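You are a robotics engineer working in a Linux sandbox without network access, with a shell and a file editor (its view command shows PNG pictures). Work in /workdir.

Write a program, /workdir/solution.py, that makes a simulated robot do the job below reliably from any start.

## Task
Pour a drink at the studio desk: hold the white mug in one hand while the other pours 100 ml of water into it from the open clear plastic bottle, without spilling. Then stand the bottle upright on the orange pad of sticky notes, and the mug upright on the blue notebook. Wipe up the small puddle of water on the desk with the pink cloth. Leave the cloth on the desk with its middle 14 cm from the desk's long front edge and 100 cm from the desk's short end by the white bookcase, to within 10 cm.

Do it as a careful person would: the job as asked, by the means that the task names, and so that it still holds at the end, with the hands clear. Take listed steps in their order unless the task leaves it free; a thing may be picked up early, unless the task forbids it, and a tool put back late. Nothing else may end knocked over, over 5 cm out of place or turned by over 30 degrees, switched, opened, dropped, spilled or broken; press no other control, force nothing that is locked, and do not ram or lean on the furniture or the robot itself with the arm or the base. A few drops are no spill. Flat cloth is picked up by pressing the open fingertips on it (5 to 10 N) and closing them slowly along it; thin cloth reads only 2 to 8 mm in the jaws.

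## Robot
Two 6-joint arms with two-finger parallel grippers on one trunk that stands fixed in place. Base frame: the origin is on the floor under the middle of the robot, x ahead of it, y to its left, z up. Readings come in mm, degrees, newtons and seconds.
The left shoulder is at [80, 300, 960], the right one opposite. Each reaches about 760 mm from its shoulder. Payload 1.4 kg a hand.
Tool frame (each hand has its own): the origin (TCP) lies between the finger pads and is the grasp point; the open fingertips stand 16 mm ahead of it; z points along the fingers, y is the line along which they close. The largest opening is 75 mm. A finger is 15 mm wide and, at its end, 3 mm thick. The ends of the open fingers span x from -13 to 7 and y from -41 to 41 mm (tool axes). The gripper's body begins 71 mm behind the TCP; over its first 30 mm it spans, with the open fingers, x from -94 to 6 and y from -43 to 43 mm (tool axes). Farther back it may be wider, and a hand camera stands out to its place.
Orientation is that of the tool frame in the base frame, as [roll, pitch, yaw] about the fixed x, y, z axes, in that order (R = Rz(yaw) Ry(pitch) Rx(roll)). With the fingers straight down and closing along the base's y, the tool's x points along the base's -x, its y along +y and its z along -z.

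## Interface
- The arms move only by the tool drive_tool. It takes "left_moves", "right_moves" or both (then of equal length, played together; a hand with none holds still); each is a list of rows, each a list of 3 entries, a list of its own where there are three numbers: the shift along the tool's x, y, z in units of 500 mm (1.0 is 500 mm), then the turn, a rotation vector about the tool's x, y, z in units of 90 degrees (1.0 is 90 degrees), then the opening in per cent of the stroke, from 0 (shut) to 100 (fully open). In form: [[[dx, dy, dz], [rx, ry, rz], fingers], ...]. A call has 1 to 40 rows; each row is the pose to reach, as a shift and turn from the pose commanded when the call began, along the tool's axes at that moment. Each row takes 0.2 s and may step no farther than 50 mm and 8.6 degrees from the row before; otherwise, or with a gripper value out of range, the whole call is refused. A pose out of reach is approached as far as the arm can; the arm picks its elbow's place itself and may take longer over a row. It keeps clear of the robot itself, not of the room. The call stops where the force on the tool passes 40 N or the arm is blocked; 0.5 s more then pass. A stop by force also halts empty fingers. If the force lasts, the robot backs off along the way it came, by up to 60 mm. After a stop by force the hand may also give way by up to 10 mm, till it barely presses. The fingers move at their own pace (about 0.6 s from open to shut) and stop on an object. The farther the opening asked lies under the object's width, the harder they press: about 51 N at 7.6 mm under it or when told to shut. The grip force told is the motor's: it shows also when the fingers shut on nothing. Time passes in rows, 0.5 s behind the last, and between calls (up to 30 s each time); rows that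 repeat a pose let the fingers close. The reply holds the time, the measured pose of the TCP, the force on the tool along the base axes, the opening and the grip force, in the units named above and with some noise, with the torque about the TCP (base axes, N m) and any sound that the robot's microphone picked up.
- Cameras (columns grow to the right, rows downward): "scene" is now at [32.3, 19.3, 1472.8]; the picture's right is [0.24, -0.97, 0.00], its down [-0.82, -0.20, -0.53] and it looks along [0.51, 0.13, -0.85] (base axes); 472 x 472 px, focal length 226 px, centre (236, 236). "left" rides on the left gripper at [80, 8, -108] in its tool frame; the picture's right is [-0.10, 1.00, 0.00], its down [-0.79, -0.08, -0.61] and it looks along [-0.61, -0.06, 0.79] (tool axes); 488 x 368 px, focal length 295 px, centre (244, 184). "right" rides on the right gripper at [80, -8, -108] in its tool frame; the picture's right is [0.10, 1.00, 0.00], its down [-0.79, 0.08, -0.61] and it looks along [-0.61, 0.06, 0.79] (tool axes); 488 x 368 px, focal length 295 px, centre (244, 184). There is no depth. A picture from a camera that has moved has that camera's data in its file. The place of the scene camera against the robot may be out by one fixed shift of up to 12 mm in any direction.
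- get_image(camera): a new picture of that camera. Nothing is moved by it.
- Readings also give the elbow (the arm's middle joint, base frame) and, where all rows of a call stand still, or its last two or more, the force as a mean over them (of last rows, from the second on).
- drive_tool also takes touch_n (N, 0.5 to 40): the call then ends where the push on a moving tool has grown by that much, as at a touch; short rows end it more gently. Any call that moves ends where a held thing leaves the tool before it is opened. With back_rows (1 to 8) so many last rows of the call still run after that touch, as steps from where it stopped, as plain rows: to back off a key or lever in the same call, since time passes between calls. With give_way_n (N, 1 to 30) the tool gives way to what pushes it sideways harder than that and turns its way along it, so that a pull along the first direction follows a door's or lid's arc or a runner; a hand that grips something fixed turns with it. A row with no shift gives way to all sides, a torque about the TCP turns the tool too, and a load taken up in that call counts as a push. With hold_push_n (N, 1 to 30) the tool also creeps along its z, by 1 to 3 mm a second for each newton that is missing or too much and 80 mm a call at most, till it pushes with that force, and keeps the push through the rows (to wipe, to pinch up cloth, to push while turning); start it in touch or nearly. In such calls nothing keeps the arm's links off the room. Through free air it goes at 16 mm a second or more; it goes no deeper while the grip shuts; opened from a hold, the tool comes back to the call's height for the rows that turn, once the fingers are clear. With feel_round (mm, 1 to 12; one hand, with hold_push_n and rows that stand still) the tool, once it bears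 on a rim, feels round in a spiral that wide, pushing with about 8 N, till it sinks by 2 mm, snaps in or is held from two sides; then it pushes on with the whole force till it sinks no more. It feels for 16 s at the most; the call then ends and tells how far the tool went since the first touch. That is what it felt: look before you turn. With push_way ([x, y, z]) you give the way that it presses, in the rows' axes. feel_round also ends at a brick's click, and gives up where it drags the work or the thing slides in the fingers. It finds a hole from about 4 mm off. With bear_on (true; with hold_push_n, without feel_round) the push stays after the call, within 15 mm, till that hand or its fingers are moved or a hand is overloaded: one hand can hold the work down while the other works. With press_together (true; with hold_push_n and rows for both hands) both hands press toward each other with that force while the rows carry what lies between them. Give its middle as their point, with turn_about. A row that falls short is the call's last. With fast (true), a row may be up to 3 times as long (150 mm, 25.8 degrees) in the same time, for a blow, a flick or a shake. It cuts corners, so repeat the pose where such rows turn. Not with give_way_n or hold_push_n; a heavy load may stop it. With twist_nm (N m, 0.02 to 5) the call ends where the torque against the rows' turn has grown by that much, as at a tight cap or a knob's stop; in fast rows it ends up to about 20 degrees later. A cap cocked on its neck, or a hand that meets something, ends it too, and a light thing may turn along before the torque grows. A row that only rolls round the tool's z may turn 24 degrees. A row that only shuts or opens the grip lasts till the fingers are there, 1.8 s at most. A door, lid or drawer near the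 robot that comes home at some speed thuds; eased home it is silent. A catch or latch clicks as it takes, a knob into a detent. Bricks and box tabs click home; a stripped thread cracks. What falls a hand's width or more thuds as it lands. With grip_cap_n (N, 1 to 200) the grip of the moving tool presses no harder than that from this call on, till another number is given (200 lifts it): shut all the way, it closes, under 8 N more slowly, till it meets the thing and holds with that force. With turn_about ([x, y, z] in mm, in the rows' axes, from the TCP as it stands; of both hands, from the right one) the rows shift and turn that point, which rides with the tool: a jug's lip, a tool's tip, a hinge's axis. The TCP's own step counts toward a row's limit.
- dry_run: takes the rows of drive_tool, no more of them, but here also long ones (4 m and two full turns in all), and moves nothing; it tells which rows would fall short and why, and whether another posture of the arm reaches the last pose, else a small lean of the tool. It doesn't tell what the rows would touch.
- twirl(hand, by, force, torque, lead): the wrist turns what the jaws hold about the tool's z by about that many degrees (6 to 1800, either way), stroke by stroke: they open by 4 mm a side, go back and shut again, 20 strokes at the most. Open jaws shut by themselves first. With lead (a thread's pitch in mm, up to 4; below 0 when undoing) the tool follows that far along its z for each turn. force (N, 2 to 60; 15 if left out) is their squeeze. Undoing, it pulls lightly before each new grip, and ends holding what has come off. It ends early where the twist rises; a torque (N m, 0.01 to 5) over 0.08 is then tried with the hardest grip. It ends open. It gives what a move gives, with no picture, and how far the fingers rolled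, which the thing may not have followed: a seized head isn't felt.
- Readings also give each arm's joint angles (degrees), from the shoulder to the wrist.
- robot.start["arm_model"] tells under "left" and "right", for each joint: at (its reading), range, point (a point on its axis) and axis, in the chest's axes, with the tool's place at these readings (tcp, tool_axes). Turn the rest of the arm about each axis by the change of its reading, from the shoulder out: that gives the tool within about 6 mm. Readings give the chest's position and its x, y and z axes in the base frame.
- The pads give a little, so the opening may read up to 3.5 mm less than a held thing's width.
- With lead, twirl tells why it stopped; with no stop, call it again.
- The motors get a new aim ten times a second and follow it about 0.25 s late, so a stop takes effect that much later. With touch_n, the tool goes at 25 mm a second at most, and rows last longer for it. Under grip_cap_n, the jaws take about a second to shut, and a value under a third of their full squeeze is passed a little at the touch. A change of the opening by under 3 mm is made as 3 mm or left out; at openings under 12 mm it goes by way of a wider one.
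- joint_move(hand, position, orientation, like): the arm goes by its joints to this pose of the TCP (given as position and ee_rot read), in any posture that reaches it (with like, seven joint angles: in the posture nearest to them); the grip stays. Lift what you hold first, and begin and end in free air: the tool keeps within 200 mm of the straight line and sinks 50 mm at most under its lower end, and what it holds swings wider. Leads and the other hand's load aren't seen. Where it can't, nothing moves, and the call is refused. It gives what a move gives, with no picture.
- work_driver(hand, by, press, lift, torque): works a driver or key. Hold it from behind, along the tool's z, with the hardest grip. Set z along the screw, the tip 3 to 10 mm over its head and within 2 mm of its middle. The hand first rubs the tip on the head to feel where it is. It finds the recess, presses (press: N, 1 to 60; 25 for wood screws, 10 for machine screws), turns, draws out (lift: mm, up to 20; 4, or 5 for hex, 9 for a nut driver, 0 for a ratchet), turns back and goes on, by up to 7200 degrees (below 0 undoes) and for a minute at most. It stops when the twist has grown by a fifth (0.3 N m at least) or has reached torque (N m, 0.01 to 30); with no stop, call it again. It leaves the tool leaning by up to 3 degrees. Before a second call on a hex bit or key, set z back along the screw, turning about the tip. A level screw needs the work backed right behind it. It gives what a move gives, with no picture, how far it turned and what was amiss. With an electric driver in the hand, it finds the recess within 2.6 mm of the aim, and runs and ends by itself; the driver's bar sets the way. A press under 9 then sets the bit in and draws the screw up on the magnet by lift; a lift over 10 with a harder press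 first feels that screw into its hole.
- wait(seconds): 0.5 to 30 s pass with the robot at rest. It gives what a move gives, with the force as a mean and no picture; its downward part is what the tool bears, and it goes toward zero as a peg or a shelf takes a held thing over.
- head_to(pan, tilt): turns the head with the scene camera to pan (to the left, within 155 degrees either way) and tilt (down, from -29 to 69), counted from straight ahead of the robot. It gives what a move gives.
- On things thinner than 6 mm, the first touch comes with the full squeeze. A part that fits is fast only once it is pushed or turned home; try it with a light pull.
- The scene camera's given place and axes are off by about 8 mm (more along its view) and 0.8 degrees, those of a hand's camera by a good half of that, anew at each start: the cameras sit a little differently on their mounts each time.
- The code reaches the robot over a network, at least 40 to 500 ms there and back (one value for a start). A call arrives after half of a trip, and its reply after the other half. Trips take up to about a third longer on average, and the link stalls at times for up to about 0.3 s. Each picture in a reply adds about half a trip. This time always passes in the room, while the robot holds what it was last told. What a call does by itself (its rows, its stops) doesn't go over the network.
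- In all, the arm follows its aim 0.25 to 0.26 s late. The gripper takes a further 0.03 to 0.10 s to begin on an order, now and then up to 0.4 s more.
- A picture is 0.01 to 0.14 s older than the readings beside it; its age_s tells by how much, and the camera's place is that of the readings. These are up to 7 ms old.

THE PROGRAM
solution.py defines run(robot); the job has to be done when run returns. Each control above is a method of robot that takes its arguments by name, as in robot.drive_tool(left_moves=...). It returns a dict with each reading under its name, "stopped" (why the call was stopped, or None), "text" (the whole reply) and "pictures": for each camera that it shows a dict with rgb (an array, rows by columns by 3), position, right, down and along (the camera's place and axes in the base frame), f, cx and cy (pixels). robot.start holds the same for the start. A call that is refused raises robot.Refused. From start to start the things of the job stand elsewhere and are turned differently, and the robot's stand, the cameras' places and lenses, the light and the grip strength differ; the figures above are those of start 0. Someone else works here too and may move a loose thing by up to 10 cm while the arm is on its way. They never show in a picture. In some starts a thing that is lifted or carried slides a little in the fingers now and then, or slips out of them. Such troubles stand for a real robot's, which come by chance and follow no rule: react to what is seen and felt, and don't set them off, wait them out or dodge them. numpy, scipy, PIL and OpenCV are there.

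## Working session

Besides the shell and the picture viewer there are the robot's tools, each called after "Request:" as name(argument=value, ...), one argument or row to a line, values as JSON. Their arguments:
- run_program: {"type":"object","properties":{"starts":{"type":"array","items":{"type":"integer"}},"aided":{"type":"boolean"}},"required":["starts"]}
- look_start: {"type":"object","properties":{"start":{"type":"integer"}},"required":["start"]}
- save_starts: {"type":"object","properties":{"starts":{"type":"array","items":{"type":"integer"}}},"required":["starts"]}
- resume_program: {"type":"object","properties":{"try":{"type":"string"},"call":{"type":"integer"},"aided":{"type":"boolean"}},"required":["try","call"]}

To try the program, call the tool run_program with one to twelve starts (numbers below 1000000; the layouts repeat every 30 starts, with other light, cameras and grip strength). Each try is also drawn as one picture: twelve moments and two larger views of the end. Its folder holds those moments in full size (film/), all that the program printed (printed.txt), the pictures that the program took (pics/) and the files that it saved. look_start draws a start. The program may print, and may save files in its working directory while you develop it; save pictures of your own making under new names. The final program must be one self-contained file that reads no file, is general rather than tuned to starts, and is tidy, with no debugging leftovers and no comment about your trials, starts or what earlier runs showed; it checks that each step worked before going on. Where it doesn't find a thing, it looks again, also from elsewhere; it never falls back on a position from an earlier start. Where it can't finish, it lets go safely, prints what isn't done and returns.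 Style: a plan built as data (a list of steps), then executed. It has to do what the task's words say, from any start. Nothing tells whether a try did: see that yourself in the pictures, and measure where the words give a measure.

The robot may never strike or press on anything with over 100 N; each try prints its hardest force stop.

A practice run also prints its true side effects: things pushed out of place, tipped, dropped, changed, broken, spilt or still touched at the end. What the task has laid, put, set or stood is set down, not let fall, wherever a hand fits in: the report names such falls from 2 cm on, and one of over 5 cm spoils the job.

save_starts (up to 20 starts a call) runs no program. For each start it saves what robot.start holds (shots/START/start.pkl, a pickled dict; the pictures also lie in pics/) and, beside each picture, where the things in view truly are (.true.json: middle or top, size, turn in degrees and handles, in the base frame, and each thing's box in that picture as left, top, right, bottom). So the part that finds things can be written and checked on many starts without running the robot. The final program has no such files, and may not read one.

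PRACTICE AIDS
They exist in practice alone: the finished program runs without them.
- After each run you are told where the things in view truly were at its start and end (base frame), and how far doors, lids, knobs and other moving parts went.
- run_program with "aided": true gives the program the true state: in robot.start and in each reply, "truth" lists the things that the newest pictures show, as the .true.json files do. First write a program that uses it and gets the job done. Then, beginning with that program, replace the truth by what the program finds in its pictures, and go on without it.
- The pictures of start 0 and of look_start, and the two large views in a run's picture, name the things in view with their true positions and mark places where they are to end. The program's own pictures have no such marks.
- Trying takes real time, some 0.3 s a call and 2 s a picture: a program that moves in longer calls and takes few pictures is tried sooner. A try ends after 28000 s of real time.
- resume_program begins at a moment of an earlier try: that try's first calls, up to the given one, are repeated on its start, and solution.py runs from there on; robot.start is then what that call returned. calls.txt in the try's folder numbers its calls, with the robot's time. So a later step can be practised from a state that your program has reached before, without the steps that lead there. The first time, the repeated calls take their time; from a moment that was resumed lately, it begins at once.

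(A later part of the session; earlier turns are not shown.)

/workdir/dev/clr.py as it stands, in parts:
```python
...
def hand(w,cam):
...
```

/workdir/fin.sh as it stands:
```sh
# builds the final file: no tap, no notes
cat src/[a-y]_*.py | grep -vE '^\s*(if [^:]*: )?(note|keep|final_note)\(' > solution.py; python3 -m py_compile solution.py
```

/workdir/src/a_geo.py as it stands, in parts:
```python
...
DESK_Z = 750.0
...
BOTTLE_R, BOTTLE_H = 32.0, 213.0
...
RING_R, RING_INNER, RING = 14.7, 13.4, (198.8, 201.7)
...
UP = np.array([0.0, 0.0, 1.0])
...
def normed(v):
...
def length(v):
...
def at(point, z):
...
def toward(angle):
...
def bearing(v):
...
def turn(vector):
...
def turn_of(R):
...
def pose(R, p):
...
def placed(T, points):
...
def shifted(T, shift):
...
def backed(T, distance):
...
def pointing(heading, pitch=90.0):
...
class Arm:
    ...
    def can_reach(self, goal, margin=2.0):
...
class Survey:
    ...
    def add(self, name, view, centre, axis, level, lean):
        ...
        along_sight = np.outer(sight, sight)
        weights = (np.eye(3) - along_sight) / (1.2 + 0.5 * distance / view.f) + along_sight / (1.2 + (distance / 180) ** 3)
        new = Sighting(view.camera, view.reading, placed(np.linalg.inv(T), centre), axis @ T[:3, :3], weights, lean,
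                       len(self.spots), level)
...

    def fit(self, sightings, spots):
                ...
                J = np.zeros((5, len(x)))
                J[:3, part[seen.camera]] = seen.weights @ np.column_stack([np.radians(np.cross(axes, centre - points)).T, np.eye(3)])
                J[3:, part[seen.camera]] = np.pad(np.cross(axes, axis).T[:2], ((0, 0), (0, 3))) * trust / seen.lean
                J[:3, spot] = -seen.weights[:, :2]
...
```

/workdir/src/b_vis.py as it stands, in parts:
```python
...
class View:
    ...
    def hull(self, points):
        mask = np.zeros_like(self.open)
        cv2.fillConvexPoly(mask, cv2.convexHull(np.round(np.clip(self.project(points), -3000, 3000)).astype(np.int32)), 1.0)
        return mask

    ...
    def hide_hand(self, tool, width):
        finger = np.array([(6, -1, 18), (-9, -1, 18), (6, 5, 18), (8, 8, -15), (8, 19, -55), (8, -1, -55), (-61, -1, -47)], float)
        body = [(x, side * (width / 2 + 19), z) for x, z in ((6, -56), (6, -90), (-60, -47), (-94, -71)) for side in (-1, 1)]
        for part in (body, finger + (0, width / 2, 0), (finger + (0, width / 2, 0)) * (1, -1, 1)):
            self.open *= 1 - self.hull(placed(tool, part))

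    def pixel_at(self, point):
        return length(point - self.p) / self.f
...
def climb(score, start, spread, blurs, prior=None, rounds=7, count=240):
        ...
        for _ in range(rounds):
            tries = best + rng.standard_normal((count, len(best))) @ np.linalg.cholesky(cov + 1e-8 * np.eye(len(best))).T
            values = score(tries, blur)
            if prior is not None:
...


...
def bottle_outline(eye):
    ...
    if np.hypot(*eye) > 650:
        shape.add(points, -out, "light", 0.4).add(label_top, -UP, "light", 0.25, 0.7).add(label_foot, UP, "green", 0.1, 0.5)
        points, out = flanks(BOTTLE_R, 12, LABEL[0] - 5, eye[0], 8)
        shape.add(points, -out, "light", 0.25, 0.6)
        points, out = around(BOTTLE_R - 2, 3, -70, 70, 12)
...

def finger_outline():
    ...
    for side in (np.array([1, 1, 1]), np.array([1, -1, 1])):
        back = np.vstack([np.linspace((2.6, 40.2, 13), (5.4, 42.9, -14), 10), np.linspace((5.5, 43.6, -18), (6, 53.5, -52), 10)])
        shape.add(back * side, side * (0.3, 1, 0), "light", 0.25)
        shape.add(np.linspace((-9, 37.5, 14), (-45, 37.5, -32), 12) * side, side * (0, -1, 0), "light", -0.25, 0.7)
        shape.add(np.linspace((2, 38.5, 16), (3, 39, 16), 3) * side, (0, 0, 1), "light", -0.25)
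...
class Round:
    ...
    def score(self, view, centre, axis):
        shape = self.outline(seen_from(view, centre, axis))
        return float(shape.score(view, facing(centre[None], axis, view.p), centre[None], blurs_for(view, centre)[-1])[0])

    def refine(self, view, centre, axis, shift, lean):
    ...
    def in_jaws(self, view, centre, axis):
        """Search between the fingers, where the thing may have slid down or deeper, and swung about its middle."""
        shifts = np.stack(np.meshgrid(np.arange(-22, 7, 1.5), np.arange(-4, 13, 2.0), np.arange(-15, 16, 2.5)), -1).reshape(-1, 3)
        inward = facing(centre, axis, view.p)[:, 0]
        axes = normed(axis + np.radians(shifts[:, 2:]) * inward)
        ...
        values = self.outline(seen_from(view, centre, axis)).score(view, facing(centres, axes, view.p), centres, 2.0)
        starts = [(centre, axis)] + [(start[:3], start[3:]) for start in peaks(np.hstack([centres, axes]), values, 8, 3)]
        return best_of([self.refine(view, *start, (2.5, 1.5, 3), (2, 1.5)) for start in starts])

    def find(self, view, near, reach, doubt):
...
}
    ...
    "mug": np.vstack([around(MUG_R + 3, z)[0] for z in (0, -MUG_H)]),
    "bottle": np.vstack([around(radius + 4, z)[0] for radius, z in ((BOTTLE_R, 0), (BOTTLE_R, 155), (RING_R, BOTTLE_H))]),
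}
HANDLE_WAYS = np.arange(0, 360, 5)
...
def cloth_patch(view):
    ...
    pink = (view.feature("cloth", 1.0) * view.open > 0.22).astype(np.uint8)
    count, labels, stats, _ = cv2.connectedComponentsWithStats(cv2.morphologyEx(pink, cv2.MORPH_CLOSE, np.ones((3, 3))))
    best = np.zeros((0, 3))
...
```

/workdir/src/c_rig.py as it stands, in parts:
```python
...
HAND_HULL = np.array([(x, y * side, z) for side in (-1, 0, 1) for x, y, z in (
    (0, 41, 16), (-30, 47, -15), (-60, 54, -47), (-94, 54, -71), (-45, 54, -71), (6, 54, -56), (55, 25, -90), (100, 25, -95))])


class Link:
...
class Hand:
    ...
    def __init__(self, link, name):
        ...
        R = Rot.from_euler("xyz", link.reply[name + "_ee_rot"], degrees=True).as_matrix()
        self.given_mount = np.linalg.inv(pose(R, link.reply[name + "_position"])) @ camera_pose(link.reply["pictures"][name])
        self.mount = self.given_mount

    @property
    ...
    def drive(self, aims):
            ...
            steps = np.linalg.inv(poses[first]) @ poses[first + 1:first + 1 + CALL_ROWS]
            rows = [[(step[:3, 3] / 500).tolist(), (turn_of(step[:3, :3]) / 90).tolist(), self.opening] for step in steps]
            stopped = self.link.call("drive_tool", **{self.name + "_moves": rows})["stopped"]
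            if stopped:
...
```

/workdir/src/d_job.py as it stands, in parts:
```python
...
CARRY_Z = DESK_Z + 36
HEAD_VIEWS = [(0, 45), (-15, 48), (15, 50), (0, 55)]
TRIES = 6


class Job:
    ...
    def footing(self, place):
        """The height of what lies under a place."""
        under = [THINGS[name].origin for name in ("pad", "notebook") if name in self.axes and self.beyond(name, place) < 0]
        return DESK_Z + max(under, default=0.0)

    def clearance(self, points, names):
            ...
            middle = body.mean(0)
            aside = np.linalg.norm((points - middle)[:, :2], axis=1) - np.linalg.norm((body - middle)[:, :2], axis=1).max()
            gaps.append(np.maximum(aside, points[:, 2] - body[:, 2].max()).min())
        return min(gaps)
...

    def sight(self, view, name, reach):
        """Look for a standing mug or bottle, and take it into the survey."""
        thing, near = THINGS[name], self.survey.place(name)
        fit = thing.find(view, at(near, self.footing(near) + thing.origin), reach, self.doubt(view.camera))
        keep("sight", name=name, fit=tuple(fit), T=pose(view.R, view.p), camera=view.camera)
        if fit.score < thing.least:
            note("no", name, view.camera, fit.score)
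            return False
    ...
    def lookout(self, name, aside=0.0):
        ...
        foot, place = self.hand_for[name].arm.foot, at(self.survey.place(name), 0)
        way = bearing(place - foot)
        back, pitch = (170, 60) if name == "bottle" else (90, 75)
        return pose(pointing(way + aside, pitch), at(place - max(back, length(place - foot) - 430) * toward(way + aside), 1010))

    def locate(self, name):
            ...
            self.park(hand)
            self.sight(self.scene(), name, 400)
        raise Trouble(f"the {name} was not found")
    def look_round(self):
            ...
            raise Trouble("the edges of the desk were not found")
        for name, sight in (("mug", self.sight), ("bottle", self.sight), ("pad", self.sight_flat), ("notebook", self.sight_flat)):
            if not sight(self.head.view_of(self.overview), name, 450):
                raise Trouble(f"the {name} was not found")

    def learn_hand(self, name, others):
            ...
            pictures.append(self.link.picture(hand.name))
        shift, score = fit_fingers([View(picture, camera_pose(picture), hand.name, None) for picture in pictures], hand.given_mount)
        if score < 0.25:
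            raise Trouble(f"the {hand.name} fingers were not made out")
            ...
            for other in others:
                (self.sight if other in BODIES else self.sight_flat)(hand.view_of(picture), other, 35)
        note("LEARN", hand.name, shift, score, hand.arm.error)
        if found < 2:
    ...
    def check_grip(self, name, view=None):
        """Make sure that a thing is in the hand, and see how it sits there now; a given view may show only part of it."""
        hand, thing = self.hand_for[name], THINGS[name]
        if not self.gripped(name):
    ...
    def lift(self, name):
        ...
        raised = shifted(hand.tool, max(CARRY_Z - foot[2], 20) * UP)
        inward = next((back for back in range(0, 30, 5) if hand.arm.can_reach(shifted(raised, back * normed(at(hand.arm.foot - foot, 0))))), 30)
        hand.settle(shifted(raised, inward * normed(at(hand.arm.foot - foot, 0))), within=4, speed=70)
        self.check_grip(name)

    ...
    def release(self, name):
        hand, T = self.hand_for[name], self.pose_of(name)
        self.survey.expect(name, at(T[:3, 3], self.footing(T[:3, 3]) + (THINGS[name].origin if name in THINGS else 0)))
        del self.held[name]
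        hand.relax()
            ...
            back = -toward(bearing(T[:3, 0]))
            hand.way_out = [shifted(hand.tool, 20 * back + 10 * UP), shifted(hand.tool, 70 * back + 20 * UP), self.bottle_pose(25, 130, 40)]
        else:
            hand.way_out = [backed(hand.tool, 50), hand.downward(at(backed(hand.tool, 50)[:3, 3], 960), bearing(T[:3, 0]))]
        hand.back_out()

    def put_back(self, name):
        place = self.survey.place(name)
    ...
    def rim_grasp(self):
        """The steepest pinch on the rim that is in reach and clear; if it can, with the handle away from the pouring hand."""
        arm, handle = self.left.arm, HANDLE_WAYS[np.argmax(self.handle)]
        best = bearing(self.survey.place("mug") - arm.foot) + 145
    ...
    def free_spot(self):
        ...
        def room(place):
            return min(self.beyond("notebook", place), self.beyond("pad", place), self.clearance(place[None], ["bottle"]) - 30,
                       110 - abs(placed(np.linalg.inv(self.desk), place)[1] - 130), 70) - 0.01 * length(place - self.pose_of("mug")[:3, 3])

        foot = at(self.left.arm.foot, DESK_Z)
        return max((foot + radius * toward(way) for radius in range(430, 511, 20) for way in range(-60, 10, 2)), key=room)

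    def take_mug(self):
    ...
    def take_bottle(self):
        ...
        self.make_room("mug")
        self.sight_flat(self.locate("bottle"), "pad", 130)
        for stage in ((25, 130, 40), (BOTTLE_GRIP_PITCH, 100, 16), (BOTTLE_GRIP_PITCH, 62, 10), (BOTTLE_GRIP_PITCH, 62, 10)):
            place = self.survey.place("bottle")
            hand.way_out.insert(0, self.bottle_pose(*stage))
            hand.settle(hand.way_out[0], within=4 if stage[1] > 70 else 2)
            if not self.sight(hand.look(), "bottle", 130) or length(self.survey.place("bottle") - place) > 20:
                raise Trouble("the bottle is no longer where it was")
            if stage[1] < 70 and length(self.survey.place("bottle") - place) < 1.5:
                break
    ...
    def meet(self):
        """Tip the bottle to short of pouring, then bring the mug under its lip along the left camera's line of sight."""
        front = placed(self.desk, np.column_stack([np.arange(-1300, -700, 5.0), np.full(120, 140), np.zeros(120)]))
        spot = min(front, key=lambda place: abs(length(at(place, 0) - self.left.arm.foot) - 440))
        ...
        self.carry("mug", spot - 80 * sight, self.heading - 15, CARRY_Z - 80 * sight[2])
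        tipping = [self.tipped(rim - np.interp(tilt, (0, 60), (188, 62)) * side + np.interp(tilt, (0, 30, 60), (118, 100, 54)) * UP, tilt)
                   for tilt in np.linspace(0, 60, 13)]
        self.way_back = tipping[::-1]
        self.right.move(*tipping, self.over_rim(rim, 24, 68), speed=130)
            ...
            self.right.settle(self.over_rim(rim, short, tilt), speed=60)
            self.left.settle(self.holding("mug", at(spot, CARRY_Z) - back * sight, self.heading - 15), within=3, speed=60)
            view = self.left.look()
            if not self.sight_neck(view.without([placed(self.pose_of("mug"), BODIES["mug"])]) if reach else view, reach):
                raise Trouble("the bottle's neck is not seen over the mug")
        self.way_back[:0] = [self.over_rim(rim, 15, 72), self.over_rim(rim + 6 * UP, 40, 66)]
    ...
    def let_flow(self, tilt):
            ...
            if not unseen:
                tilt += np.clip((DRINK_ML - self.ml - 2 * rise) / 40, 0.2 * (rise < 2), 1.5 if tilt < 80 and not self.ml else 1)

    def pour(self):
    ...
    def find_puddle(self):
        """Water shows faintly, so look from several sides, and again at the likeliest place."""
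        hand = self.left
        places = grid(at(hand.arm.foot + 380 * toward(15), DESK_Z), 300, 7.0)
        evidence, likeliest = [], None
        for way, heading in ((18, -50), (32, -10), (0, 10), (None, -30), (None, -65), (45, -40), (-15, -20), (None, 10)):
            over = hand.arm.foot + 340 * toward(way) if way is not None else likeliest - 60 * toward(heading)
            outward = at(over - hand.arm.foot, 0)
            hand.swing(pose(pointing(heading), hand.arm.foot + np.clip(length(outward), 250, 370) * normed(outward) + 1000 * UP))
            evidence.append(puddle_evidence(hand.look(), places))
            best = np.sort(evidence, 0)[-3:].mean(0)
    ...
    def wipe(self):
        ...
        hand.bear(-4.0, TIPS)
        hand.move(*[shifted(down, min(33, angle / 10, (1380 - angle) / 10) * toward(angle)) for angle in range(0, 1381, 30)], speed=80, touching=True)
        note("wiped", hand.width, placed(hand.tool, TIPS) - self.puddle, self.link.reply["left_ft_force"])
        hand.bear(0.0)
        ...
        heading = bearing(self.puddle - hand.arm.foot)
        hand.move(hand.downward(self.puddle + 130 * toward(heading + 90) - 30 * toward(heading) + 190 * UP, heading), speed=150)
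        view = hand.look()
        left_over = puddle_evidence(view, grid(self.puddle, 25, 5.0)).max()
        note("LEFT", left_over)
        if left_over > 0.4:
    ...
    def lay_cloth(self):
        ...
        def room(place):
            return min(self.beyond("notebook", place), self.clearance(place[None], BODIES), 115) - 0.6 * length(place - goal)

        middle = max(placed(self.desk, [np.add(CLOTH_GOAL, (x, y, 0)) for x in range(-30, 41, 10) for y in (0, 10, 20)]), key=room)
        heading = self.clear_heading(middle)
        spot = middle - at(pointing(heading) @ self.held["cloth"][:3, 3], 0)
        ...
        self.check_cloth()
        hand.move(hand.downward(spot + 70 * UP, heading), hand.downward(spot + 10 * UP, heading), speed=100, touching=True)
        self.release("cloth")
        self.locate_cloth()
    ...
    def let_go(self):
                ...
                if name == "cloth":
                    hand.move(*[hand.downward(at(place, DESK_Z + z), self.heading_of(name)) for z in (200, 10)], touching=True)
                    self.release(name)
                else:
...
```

```bash
cd /workdir && python3 - <<'E'
def sub(p, pairs):
    s=open(p).read()
    for a,b in pairs:
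        assert s.count(a)==1,(p,s.count(a),a)
        s=s.replace(a,b)
    open(p,'w').write(s)
sub('src/a_geo.py',[
('''        weights = (np.eye(3) - along_sight) / (1.2 + 0.5 * distance / view.f) + along_sight / (1.2 + (distance / 180) ** 3)
''','''        weights = ((np.eye(3) - along_sight) / (1.2 + 0.5 * distance / view.f)
                   + along_sight / (1.2 + (distance / 180) ** 3))
'''),
('''                J[:3, part[seen.camera]] = seen.weights @ np.column_stack([np.radians(np.cross(axes, centre - points)).T, np.eye(3)])
''','''                moves = np.column_stack([np.radians(np.cross(axes, centre - points)).T, np.eye(3)])
                J[:3, part[seen.camera]] = seen.weights @ moves
'''),
])
sub('src/b_vis.py',[
('''        cv2.fillConvexPoly(mask, cv2.convexHull(np.round(np.clip(self.project(points), -3000, 3000)).astype(np.int32)), 1.0)
''','''        pixels = np.round(np.clip(self.project(points), -3000, 3000)).astype(np.int32)
        cv2.fillConvexPoly(mask, cv2.convexHull(pixels), 1.0)
'''),
('''        finger = np.array([(6, -1, 18), (-9, -1, 18), (6, 5, 18), (8, 8, -15), (8, 19, -55), (8, -1, -55), (-61, -1, -47)], float)
        body = [(x, side * (width / 2 + 19), z) for x, z in ((6, -56), (6, -90), (-60, -47), (-94, -71)) for side in (-1, 1)]
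        for part in (body, finger + (0, width / 2, 0), (finger + (0, width / 2, 0)) * (1, -1, 1)):
''','''        finger = np.array([(6, -1, 18), (-9, -1, 18), (6, 5, 18), (8, 8, -15), (8, 19, -55), (8, -1, -55),
                           (-61, -1, -47)]) + (0, width / 2, 0)
        body = [(x, side * (width / 2 + 19), z)
                for x, z in ((6, -56), (6, -90), (-60, -47), (-94, -71)) for side in (-1, 1)]
        for part in (body, finger, finger * (1, -1, 1)):
'''),
('''            tries = best + rng.standard_normal((count, len(best))) @ np.linalg.cholesky(cov + 1e-8 * np.eye(len(best))).T
''','''            root = np.linalg.cholesky(cov + 1e-8 * np.eye(len(best)))
            tries = best + rng.standard_normal((count, len(best))) @ root.T
'''),
('''        shape.add(points, -out, "light", 0.4).add(label_top, -UP, "light", 0.25, 0.7).add(label_foot, UP, "green", 0.1, 0.5)
''','''        shape.add(points, -out, "light", 0.4)
        shape.add(label_top, -UP, "light", 0.25, 0.7).add(label_foot, UP, "green", 0.1, 0.5)
'''),
('''        back = np.vstack([np.linspace((2.6, 40.2, 13), (5.4, 42.9, -14), 10), np.linspace((5.5, 43.6, -18), (6, 53.5, -52), 10)])
''','''        back = np.vstack([np.linspace((2.6, 40.2, 13), (5.4, 42.9, -14), 10),
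                          np.linspace((5.5, 43.6, -18), (6, 53.5, -52), 10)])
'''),
('''        shape = self.outline(seen_from(view, centre, axis))
        return float(shape.score(view, facing(centre[None], axis, view.p), centre[None], blurs_for(view, centre)[-1])[0])
''','''        shape, blur = self.outline(seen_from(view, centre, axis)), blurs_for(view, centre)[-1]
        return float(shape.score(view, facing(centre[None], axis, view.p), centre[None], blur)[0])
'''),
('''        shifts = np.stack(np.meshgrid(np.arange(-22, 7, 1.5), np.arange(-4, 13, 2.0), np.arange(-15, 16, 2.5)), -1).reshape(-1, 3)
''','''        slides, depths, swings = np.arange(-22, 7, 1.5), np.arange(-4, 13, 2.0), np.arange(-15, 16, 2.5)
        shifts = np.stack(np.meshgrid(slides, depths, swings), -1).reshape(-1, 3)
'''),
('''        starts = [(centre, axis)] + [(start[:3], start[3:]) for start in peaks(np.hstack([centres, axes]), values, 8, 3)]
        return best_of([self.refine(view, *start, (2.5, 1.5, 3), (2, 1.5)) for start in starts])
''','''        starts = [np.r_[centre, axis]] + peaks(np.hstack([centres, axes]), values, 8, 3)
        return best_of([self.refine(view, start[:3], start[3:], (2.5, 1.5, 3), (2, 1.5)) for start in starts])
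'''),
('''    "bottle": np.vstack([around(radius + 4, z)[0] for radius, z in ((BOTTLE_R, 0), (BOTTLE_R, 155), (RING_R, BOTTLE_H))]),
''','''    "bottle": np.vstack([around(r + 4, z)[0] for r, z in ((BOTTLE_R, 0), (BOTTLE_R, 155), (RING_R, BOTTLE_H))]),
'''),
('    count, labels, stats, _ = cv2','    _, labels, stats, _ = cv2'),
])
sub('src/c_rig.py',[
('''    (0, 41, 16), (-30, 47, -15), (-60, 54, -47), (-94, 54, -71), (-45, 54, -71), (6, 54, -56), (55, 25, -90), (100, 25, -95))])
''','''    (0, 41, 16), (-30, 47, -15), (-60, 54, -47), (-94, 54, -71),
    (-45, 54, -71), (6, 54, -56), (55, 25, -90), (100, 25, -95))])
'''),
('''        self.given_mount = np.linalg.inv(pose(R, link.reply[name + "_position"])) @ camera_pose(link.reply["pictures"][name])
        self.mount = self.given_mount
''','''        tool = pose(R, link.reply[name + "_position"])
        self.mount = self.given_mount = np.linalg.inv(tool) @ camera_pose(link.reply["pictures"][name])
'''),
('''            rows = [[(step[:3, 3] / 500).tolist(), (turn_of(step[:3, :3]) / 90).tolist(), self.opening] for step in steps]
''','''            rows = [[(T[:3, 3] / 500).tolist(), (turn_of(T[:3, :3]) / 90).tolist(), self.opening] for T in steps]
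'''),
])
sub('src/d_job.py',[
('''        under = [THINGS[name].origin for name in ("pad", "notebook") if name in self.axes and self.beyond(name, place) < 0]
''','''        under = [THINGS[name].origin for name in self.axes if self.beyond(name, place) < 0]
'''),
('''            aside = np.linalg.norm((points - middle)[:, :2], axis=1) - np.linalg.norm((body - middle)[:, :2], axis=1).max()
''','''            radius = np.linalg.norm((body - middle)[:, :2], axis=1).max()
            aside = np.linalg.norm((points - middle)[:, :2], axis=1) - radius
'''),
('''        way = bearing(place - foot)
        back, pitch = (170, 60) if name == "bottle" else (90, 75)
        return pose(pointing(way + aside, pitch), at(place - max(back, length(place - foot) - 430) * toward(way + aside), 1010))
''','''        way = bearing(place - foot) + aside
        back, pitch = (170, 60) if name == "bottle" else (90, 75)
        return pose(pointing(way, pitch), at(place - max(back, length(place - foot) - 430) * toward(way), 1010))
'''),
('''        for name, sight in (("mug", self.sight), ("bottle", self.sight), ("pad", self.sight_flat), ("notebook", self.sight_flat)):
            if not sight(self.head.view_of(self.overview), name, 450):
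''','''        for name in THINGS:
            if not self.sight(self.head.view_of(self.overview), name, 450):
'''),
('''    def sight(self, view, name, reach):
        """Look for a standing mug or bottle, and take it into the survey."""
''','''    def sight(self, view, name, reach):
        """Look for a thing within a reach of where it should be; tell whether it was seen."""
        return (self.sight_round if name in BODIES else self.sight_flat)(view, name, reach)

    def sight_round(self, view, name, reach):
        """Look for the standing mug or bottle, and take it into the survey."""
'''),
('''                (self.sight if other in BODIES else self.sight_flat)(hand.view_of(picture), other, 35)
''','''                self.sight(hand.view_of(picture), other, 35)
'''),
('''        shift, score = fit_fingers([View(picture, camera_pose(picture), hand.name, None) for picture in pictures], hand.given_mount)
''','''        views = [View(picture, camera_pose(picture), hand.name, None) for picture in pictures]
        shift, score = fit_fingers(views, hand.given_mount)
'''),
('''        """Make sure that a thing is in the hand, and see how it sits there now; a given view may show only part of it."""
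''','''        """Make sure that a thing is in the hand and see how it sits there; a given view may show only part of it."""
'''),
('''        inward = next((back for back in range(0, 30, 5) if hand.arm.can_reach(shifted(raised, back * normed(at(hand.arm.foot - foot, 0))))), 30)
        hand.settle(shifted(raised, inward * normed(at(hand.arm.foot - foot, 0))), within=4, speed=70)
''','''        nearer = [shifted(raised, back * normed(at(hand.arm.foot - foot, 0))) for back in range(0, 31, 5)]
        hand.settle(next(filter(hand.arm.can_reach, nearer), nearer[-1]), within=4, speed=70)
'''),
('''            hand.way_out = [shifted(hand.tool, 20 * back + 10 * UP), shifted(hand.tool, 70 * back + 20 * UP), self.bottle_pose(25, 130, 40)]
        else:
            hand.way_out = [backed(hand.tool, 50), hand.downward(at(backed(hand.tool, 50)[:3, 3], 960), bearing(T[:3, 0]))]
''','''            hand.way_out = [shifted(hand.tool, 20 * back + 10 * UP), shifted(hand.tool, 70 * back + 20 * UP),
                            self.bottle_pose(25, 130, 40)]
        else:
            clear = backed(hand.tool, 50)
            hand.way_out = [clear, hand.downward(at(clear[:3, 3], 960), bearing(T[:3, 0]))]
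'''),
('''        """The steepest pinch on the rim that is in reach and clear; if it can, with the handle away from the pouring hand."""
''','''        """The steepest pinch on the rim that is in reach and clear, best with the handle away from the bottle."""
'''),
('''            return min(self.beyond("notebook", place), self.beyond("pad", place), self.clearance(place[None], ["bottle"]) - 30,
                       110 - abs(placed(np.linalg.inv(self.desk), place)[1] - 130), 70) - 0.01 * length(place - self.pose_of("mug")[:3, 3])

        foot = at(self.left.arm.foot, DESK_Z)
        return max((foot + radius * toward(way) for radius in range(430, 511, 20) for way in range(-60, 10, 2)), key=room)
''','''            in_front_strip = 110 - abs(placed(np.linalg.inv(self.desk), place)[1] - 130)
            gaps = [self.beyond(name, place) for name in self.axes] + [self.clearance(place[None], ["bottle"]) - 30]
            return min(*gaps, in_front_strip, 70) - 0.01 * length(place - self.pose_of("mug")[:3, 3])

        foot = at(self.left.arm.foot, DESK_Z)
        return max((foot + far * toward(way) for far in range(430, 511, 20) for way in range(-60, 10, 2)), key=room)
'''),
('''        for stage in ((25, 130, 40), (BOTTLE_GRIP_PITCH, 100, 16), (BOTTLE_GRIP_PITCH, 62, 10), (BOTTLE_GRIP_PITCH, 62, 10)):
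            place = self.survey.place("bottle")
            hand.way_out.insert(0, self.bottle_pose(*stage))
            hand.settle(hand.way_out[0], within=4 if stage[1] > 70 else 2)
''','''        for pitch, back, up in [(25, 130, 40), (BOTTLE_GRIP_PITCH, 100, 16)] + 2 * [(BOTTLE_GRIP_PITCH, 62, 10)]:
            place = self.survey.place("bottle")
            hand.way_out.insert(0, self.bottle_pose(pitch, back, up))
            hand.settle(hand.way_out[0], within=4 if back > 70 else 2)
'''),
('if stage[1] < 70 and','if back < 70 and'),
('''        """Tip the bottle to short of pouring, then bring the mug under its lip along the left camera's line of sight."""
''','''        """Tip the bottle to short of pouring, then bring the mug under its lip along the left camera's sight."""
'''),
('''        tipping = [self.tipped(rim - np.interp(tilt, (0, 60), (188, 62)) * side + np.interp(tilt, (0, 30, 60), (118, 100, 54)) * UP, tilt)
                   for tilt in np.linspace(0, 60, 13)]
''','''        tilts = np.linspace(0, 60, 13)
        lips = zip(np.interp(tilts, (0, 60), (188, 62)), np.interp(tilts, (0, 30, 60), (118, 100, 54)), tilts)
        tipping = [self.tipped(rim - short * side + above * UP, tilt) for short, above, tilt in lips]
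'''),
('''            self.left.settle(self.holding("mug", at(spot, CARRY_Z) - back * sight, self.heading - 15), within=3, speed=60)
            view = self.left.look()
            if not self.sight_neck(view.without([placed(self.pose_of("mug"), BODIES["mug"])]) if reach else view, reach):
''','''            foot = at(spot, CARRY_Z) - back * sight
            self.left.settle(self.holding("mug", foot, self.heading - 15), within=3, speed=60)
            view = self.left.look().without([placed(self.pose_of("mug"), BODIES["mug"])] if reach else [])
            if not self.sight_neck(view, reach):
'''),
('''                tilt += np.clip((DRINK_ML - self.ml - 2 * rise) / 40, 0.2 * (rise < 2), 1.5 if tilt < 80 and not self.ml else 1)
''','''                longest = 1.5 if tilt < 80 and not self.ml else 1.0
                tilt += np.clip((DRINK_ML - self.ml - 2 * rise) / 40, 0.2 * (rise < 2), longest)
'''),
('''        for way, heading in ((18, -50), (32, -10), (0, 10), (None, -30), (None, -65), (45, -40), (-15, -20), (None, 10)):
''','''        for way, heading in PUDDLE_VIEWS:
'''),
('''HEAD_VIEWS = [(0, 45), (-15, 48), (15, 50), (0, 55)]
''','''HEAD_VIEWS = [(0, 45), (-15, 48), (15, 50), (0, 55)]
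PUDDLE_VIEWS = [(18, -50), (32, -10), (0, 10), (None, -30), (None, -65), (45, -40), (-15, -20), (None, 10)]
'''),
('''        """Water shows faintly, so look from several sides, and again at the likeliest place."""
''','''        """Water shows faintly, so look from several sides; a view with no bearing aims at the likeliest place."""
'''),
('''            hand.swing(pose(pointing(heading), hand.arm.foot + np.clip(length(outward), 250, 370) * normed(outward) + 1000 * UP))
''','''            over = hand.arm.foot + np.clip(length(outward), 250, 370) * normed(outward)
            hand.swing(pose(pointing(heading), at(over, 1000)))
'''),
('''        hand.move(*[shifted(down, min(33, angle / 10, (1380 - angle) / 10) * toward(angle)) for angle in range(0, 1381, 30)], speed=80, touching=True)
''','''        spiral = [min(33, angle / 10, (1380 - angle) / 10) * toward(angle) for angle in range(0, 1381, 30)]
        hand.move(*[shifted(down, shift) for shift in spiral], speed=80, touching=True)
'''),
('''        hand.move(hand.downward(self.puddle + 130 * toward(heading + 90) - 30 * toward(heading) + 190 * UP, heading), speed=150)
        view = hand.look()
        left_over = puddle_evidence(view, grid(self.puddle, 25, 5.0)).max()
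''','''        beside = self.puddle + turn(heading * UP) @ (-30, 130, 190)
        hand.move(hand.downward(beside, heading), speed=150)
        left_over = puddle_evidence(hand.look(), grid(self.puddle, 25, 5.0)).max()
'''),
('''            return min(self.beyond("notebook", place), self.clearance(place[None], BODIES), 115) - 0.6 * length(place - goal)

        middle = max(placed(self.desk, [np.add(CLOTH_GOAL, (x, y, 0)) for x in range(-30, 41, 10) for y in (0, 10, 20)]), key=room)
''','''            gap = min(self.beyond("notebook", place), self.clearance(place[None], BODIES))
            return min(gap, 115) - 0.6 * length(place - goal)

        shifts = [(x, y, 0) for x in range(-30, 41, 10) for y in (0, 10, 20)]
        middle = max(placed(self.desk, np.add(CLOTH_GOAL, shifts)), key=room)
'''),
('''        hand.move(hand.downward(spot + 70 * UP, heading), hand.downward(spot + 10 * UP, heading), speed=100, touching=True)
''','''        hand.move(*[hand.downward(spot + z * UP, heading) for z in (70, 10)], speed=100, touching=True)
'''),
('''                    hand.move(*[hand.downward(at(place, DESK_Z + z), self.heading_of(name)) for z in (200, 10)], touching=True)
''','''                    heading = self.heading_of(name)
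                    hand.move(*[hand.downward(at(place, DESK_Z + z), heading) for z in (200, 10)], touching=True)
'''),
('''        self.survey.expect(name, at(T[:3, 3], self.footing(T[:3, 3]) + (THINGS[name].origin if name in THINGS else 0)))
''','''        origin = THINGS[name].origin if name in THINGS else 0.0
        self.survey.expect(name, at(T[:3, 3], self.footing(T[:3, 3]) + origin))
'''),
])
s=open('src/d_job.py').read()
s=s.replace('self.sight_flat(self.','self.sight(self.')
open('src/d_job.py','w').write(s)
E
sh fin.sh; python3 dev/lint.py 120; grep -n "sight_flat" solution.py; sed -n '/^DRINK_ML/,/^class Job/p' solution.py; tail -c 300 solution.py; grep -c '^$' solution.py; python3 - <<'E'
import re
s=open('/workdir/solution.py').read()
print([s[:m.start()].count('\n') for m in re.finditer(r'\n{4,}',s)])
E
```

```text
1564 lines; >120: 0  >130: 0
960:        return (self.sight_round if name in BODIES else self.sight_flat)(view, name, reach)
975:    def sight_flat(self, view, name, reach):
DRINK_ML = 100.0
CLOTH_GOAL = (-1000.0, 140.0, 0.0)
ML_PER_MM = np.pi * MUG_INNER ** 2 / 1000
RIM_GRIP = np.array([6.0, 37.0, 9.0])
BOTTLE_GRIP_HEIGHT, BOTTLE_GRIP_DEPTH, BOTTLE_GRIP_PITCH, BOTTLE_GRIP_N = 108.0, 1.0, 10.0, 30.0
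GRIP_WIDTHS = {"mug": (3.0, 16.0), "bottle": (50.0, 68.0), "cloth": (1.5, 40.0)}
WEIGHTS = {"mug": 3.0, "bottle": 3.3}
CARRY_Z = DESK_Z + 36
HEAD_VIEWS = [(0, 45), (-15, 48), (15, 50), (0, 55)]
PUDDLE_VIEWS = [(18, -50), (32, -10), (0, 10), (None, -30), (None, -65), (45, -40), (-15, -20), (None, 10)]
TRIES = 6


class Job:


def run(robot):
    job = Job(robot)
    for number, step in enumerate(PLAN):
        if not job.carry_out(step):
            job.let_go()
            print("Not done: " + "; ".join(later.what for later in PLAN[number:]))
            return
    print(f"Done; the mug holds about {job.ml:.0f} ml.")
264
[]
```

```bash
cd /workdir && sed -i 's/^TRIES = 6/TRIES = 8/' src/d_job.py && sh fin.sh && python3 -c "import solution; print(len(solution.PLAN))" && md5sum solution.py && ls runs/017_start6 && cat runs/017_start6/printed.txt
```

```text
8
dfb1be155abf723f09e0dbb1c4620078  solution.py
calls.txt
film
film.png
log.pkl
notes.pkl
notes.txt
pics
printed.txt
solution.py
213 Done; the mug holds about 99 ml.
```

Request:
run_program(
  starts=[61,70,72,74,75,76,77,79,84,87,88,89],
)

```text
start 61: the program ran to its end; ended at 335 s after 217 calls; force stops 0; side effects: none; picture: runs/021_start61/film.png
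truly, at the start (base frame, mm): mug middle [532.0, 83.0, 797.0], turned 24.0 degrees; water bottle middle [683.0, -14.0, 856.0], turned 33.0 degrees; sticky notes middle [622.0, -123.0, 755.0], turned -169.0 degrees; blue notebook middle [358.0, 215.0, 758.0], turned -28.0 degrees; pink microfibre cloth middle [516.0, 664.0, 756.0], its own corners [[428.0, 594.0, 752.0], [438.0, 590.0, 754.0], [440.0, 589.0, 757.0], [434.0, 604.0, 763.0]], 28% lying open; desk side leaf top [785.0, -163.0, 750.0], turned -45.0 degrees; notebook cover middle [358.0, 215.0, 767.0], turned to -0.0 degrees (shut 0.0, open 178.0); ratchet screwdriver middle [295.0, 469.0, 768.0], turned -123.0 degrees; battery charger middle [771.0, 163.0, 765.0], turned -45.0 degrees; knob controller middle [234.0, 689.0, 832.0], turned -46.0 degrees; lid middle [728.0, 64.0, 756.0], turned -45.0 degrees; controller stand middle [242.0, 692.0, 820.0], turned -45.0 degrees
truly, at the end (base frame, mm): mug middle [364.0, 203.0, 815.0], turned -71.0 degrees; water bottle middle [627.0, -122.0, 866.0], turned 27.0 degrees; sticky notes middle [622.0, -123.0, 755.0], turned -169.0 degrees; blue notebook middle [358.0, 215.0, 758.0], turned -28.0 degrees; pink microfibre cloth middle [556.0, 667.0, 769.0], its own corners [[478.0, 644.0, 751.0], [463.0, 672.0, 751.0], [462.0, 648.0, 754.0], [462.0, 660.0, 764.0]], 18% lying open; desk side leaf top [785.0, -163.0, 750.0], turned -45.0 degrees; controller cord middle [457.0, 751.0, 778.0]; spare lead plug middle [434.0, 647.0, 753.0], turned 60.0 degrees; seventh encoder knob middle [244.0, 681.0, 856.0], turned to -0.0 degrees (shut -140.0, open 140.0); eleventh encoder knob middle [228.0, 666.0, 842.0], turned to -0.0 degrees (shut -140.0, open 140.0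); knob controller middle [234.0, 689.0, 832.0], turned -46.0 degrees; controller stand middle [242.0, 692.0, 820.0], turned -45.0 degrees; lead coupler middle [633.0, 815.0, 756.0], turned -45.0 degrees; bit case lid middle [290.0, 551.0, 763.0], turned to -0.0 degrees (shut 0.0, open 150.0); bit case middle [290.0, 552.0, 756.0], turned -72.0 degrees; fifteenth encoder knob middle [212.0, 650.0, 828.0], turned to -0.0 degrees (shut -140.0, open 140.0)
truly, parts that move: notebook cover turns from 0 (shut) to 178 (open) degrees: -0 at the start, -0 to -0 on the way, -0 at the end; bit case lid turns from 0 (shut) to 150 (open) degrees: -0 at the start, -0 to -0 on the way, -0 at the end; charger switch slides from 0 (shut) to 10 (open) mm: 0 at the start, 0 to 0 on the way, 0 at the end; tape record key slides from 0 (shut) to 4 (open) mm: -0 at the start, -0 to -0 on the way, -0 at the end; cassette lid turns from 0 (shut) to 100 (open) degrees: -0 at the start, -0 to -0 on the way, -0 at the end; sixteenth encoder knob turns from -140 (shut) to 140 (open) degrees: -0 at the start, -0 to -0 on the way, -0 at the end; twelfth encoder knob turns from -140 (shut) to 140 (open) degrees: -0 at the start, -0 to -0 on the way, -0 at the end; seventh encoder knob turns from -140 (shut) to 140 (open) degrees: -0 at the start, -0 to -0 on the way, -0 at the end
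wipe up the puddle: a pose is out of the left arm's reach
wipe up the puddle: a pose is out of the left arm's reach
wipe up the puddle: a pose is out of the left arm's reach
wipe up the puddle: a pose is out of the left arm's reach
wipe up the puddle: a pose is out of the left arm's reach
wipe up the puddle: a pose is out of the left arm's reach
wipe up the puddle: a pose is out of the left arm's reach
wipe up the puddle: a pose is out of the left arm's reach
Not done: wipe up the puddle; leave the cloth in its place

start 70: the program ran to its end; ended at 400 s after 244 calls; force stops 0; side effects: none; picture: runs/021_start70/film.png
truly, at the start (base frame, mm): mug middle [454.0, -29.0, 797.0], turned -77.0 degrees; water bottle middle [583.0, -101.0, 856.0], turned 131.0 degrees; sticky notes middle [723.0, -123.0, 755.0], turned -50.0 degrees; blue notebook middle [347.0, 248.0, 758.0], turned -10.0 degrees; pink microfibre cloth middle [481.0, 629.0, 756.0], its own corners [[393.0, 558.0, 752.0], [403.0, 554.0, 754.0], [404.0, 554.0, 757.0], [399.0, 569.0, 763.0]], 28% lying open; desk side leaf top [750.0, -198.0, 750.0], turned -45.0 degrees; notebook cover middle [347.0, 248.0, 767.0], turned to -0.0 degrees (shut 0.0, open 178.0); ratchet screwdriver middle [259.0, 434.0, 768.0], turned -123.0 degrees; battery charger middle [735.0, 127.0, 765.0], turned -45.0 degrees; knob controller middle [199.0, 654.0, 832.0], turned -46.0 degrees; marker pen middle [792.0, 297.0, 759.0], turned 43.0 degrees; lid middle [693.0, 28.0, 756.0], turned -45.0 degrees; controller stand middle [207.0, 656.0, 820.0], turned -45.0 degrees
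truly, at the end (base frame, mm): mug middle [335.0, 232.0, 815.0], turned -102.0 degrees; water bottle middle [718.0, -126.0, 866.0], turned 120.0 degrees; sticky notes middle [723.0, -123.0, 755.0], turned -50.0 degrees; blue notebook middle [347.0, 248.0, 758.0], turned -10.0 degrees; pink microfibre cloth middle [493.0, 77.0, 766.0], its own corners [[389.0, 60.0, 759.0], [396.0, 51.0, 761.0], [393.0, 50.0, 769.0], [398.0, 68.0, 781.0]], 18% lying open; desk side leaf top [750.0, -198.0, 750.0], turned -45.0 degrees; ratchet screwdriver middle [259.0, 434.0, 768.0], turned -123.0 degrees; bit case lid middle [255.0, 516.0, 763.0], turned to -0.0 degrees (shut 0.0, open 150.0); bit case middle [255.0, 516.0, 756.0], turned -72.0 degrees; notebook cover middle [347.0, 248.0, 767.0], turned to -0.0 degrees (shut 0.0, open 178.0); spare lead plug middle [399.0, 613.0, 753.0], turned 61.0 degrees; controller cord middle [421.0, 715.0, 778.0]
truly, parts that move: notebook cover turns from 0 (shut) to 178 (open) degrees: -0 at the start, -0 to -0 on the way, -0 at the end; bit case lid turns from 0 (shut) to 150 (open) degrees: -0 at the start, -0 to -0 on the way, -0 at the end; charger switch slides from 0 (shut) to 10 (open) mm: 0 at the start, 0 to 0 on the way, 0 at the end; tape record key slides from 0 (shut) to 4 (open) mm: -0 at the start, -0 to -0 on the way, -0 at the end; tape play key slides from 0 (shut) to 4 (open) mm: -0 at the start, -0 to -0 on the way, -0 at the end; sixteenth encoder knob turns from -140 (shut) to 140 (open) degrees: -0 at the start, -0 to -0 on the way, -0 at the end; twelfth encoder knob turns from -140 (shut) to 140 (open) degrees: -0 at the start, -0 to -0 on the way, -0 at the end; cassette lid turns from 0 (shut) to 100 (open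) degrees: -0 at the start, -0 to -0 on the way, -0 at the end
pour 100 ml into the mug: the mug is no longer where it was
Done; the mug holds about 103 ml.

start 72: the program ran to its end; ended at 352 s after 230 calls; force stops 0; side effects: none; picture: runs/021_start72/film.png
truly, at the start (base frame, mm): mug middle [528.0, 3.0, 797.0], turned -56.0 degrees; water bottle middle [624.0, -107.0, 856.0], turned -94.0 degrees; sticky notes middle [732.0, -187.0, 755.0], turned 31.0 degrees; blue notebook middle [387.0, 181.0, 758.0], turned -37.0 degrees; pink microfibre cloth middle [516.0, 594.0, 756.0], its own corners [[428.0, 523.0, 752.0], [438.0, 519.0, 754.0], [440.0, 519.0, 757.0], [434.0, 533.0, 763.0]], 28% lying open; desk side leaf top [785.0, -233.0, 750.0], turned -45.0 degrees; notebook cover middle [387.0, 181.0, 767.0], turned to -0.0 degrees (shut 0.0, open 178.0); ratchet screwdriver middle [295.0, 398.0, 768.0], turned -123.0 degrees; bit case lid middle [290.0, 481.0, 763.0], turned to -0.0 degrees (shut 0.0, open 150.0); bit case middle [290.0, 481.0, 756.0], turned -72.0 degrees; knob controller middle [234.0, 618.0, 832.0], turned -46.0 degrees; controller stand middle [242.0, 621.0, 820.0], turned -45.0 degrees; battery charger middle [771.0, 92.0, 765.0], turned -45.0 degrees
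truly, at the end (base frame, mm): mug middle [379.0, 166.0, 815.0], turned -116.0 degrees; water bottle middle [732.0, -186.0, 866.0], turned -102.0 degrees; sticky notes middle [732.0, -187.0, 755.0], turned 31.0 degrees; blue notebook middle [387.0, 181.0, 758.0], turned -37.0 degrees; pink microfibre cloth middle [532.0, 584.0, 768.0], its own corners [[478.0, 618.0, 751.0], [440.0, 618.0, 751.0], [437.0, 591.0, 751.0], [440.0, 608.0, 756.0]], 20% lying open; desk side leaf top [785.0, -233.0, 750.0], turned -45.0 degrees; controller plug middle [308.0, 596.0, 856.0], turned 44.0 degrees; fourth encoder knob middle [278.0, 608.0, 870.0], turned to -0.0 degrees (shut -140.0, open 140.0); eighth encoder knob middle [262.0, 593.0, 856.0], turned to -0.0 degrees (shut -140.0, open 140.0); twelfth encoder knob middle [245.0, 577.0, 842.0], turned to -0.0 degrees (shut -140.0, open 140.0); sixteenth encoder knob middle [229.0, 562.0, 828.0], turned to -0.0 degrees (shut -140.0, open 140.0); bit case lid middle [290.0, 481.0, 763.0], turned to -0.0 degrees (shut 0.0, open 150.0); ratchet screwdriver middle [295.0, 398.0, 768.0], turned -123.0 degrees; bit case middle [290.0, 481.0, 756.0], turned -72.0 degrees; knob controller middle [234.0, 618.0, 832.0], turned -46.0 degrees; controller stand middle [242.0, 621.0, 820.0], turned -45.0 degrees
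truly, parts that move: notebook cover turns from 0 (shut) to 178 (open) degrees: -0 at the start, -0 to -0 on the way, -0 at the end; bit case lid turns from 0 (shut) to 150 (open) degrees: -0 at the start, -0 to -0 on the way, -0 at the end; backslash key slides from 0 (shut) to 1 (open) mm: -0 at the start, -0 to -0 on the way, -0 at the end; right key slides from 0 (shut) to 1 (open) mm: -0 at the start, -0 to -0 on the way, -0 at the end; delete key slides from 0 (shut) to 1 (open) mm: -0 at the start, -0 to -0 on the way, -0 at the end; fourth encoder knob turns from -140 (shut) to 140 (open) degrees: -0 at the start, -0 to -0 on the way, -0 at the end; eighth encoder knob turns from -140 (shut) to 140 (open) degrees: -0 at the start, -0 to -0 on the way, -0 at the end; twelfth encoder knob turns from -140 (shut) to 140 (open) degrees: -0 at the start, -0 to -0 on the way, -0 at the end
wipe up the puddle: a pose is out of the left arm's reach
wipe up the puddle: a pose is out of the left arm's reach
wipe up the puddle: a pose is out of the left arm's reach
wipe up the puddle: a pose is out of the left arm's reach
wipe up the puddle: a pose is out of the left arm's reach
wipe up the puddle: a pose is out of the left arm's reach
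wipe up the puddle: a pose is out of the left arm's reach
wipe up the puddle: a pose is out of the left arm's reach
Not done: wipe up the puddle; leave the cloth in its place

start 74: the program ran to its end; ended at 394 s after 217 calls; force stops 0; side effects: none; picture: runs/021_start74/film.png
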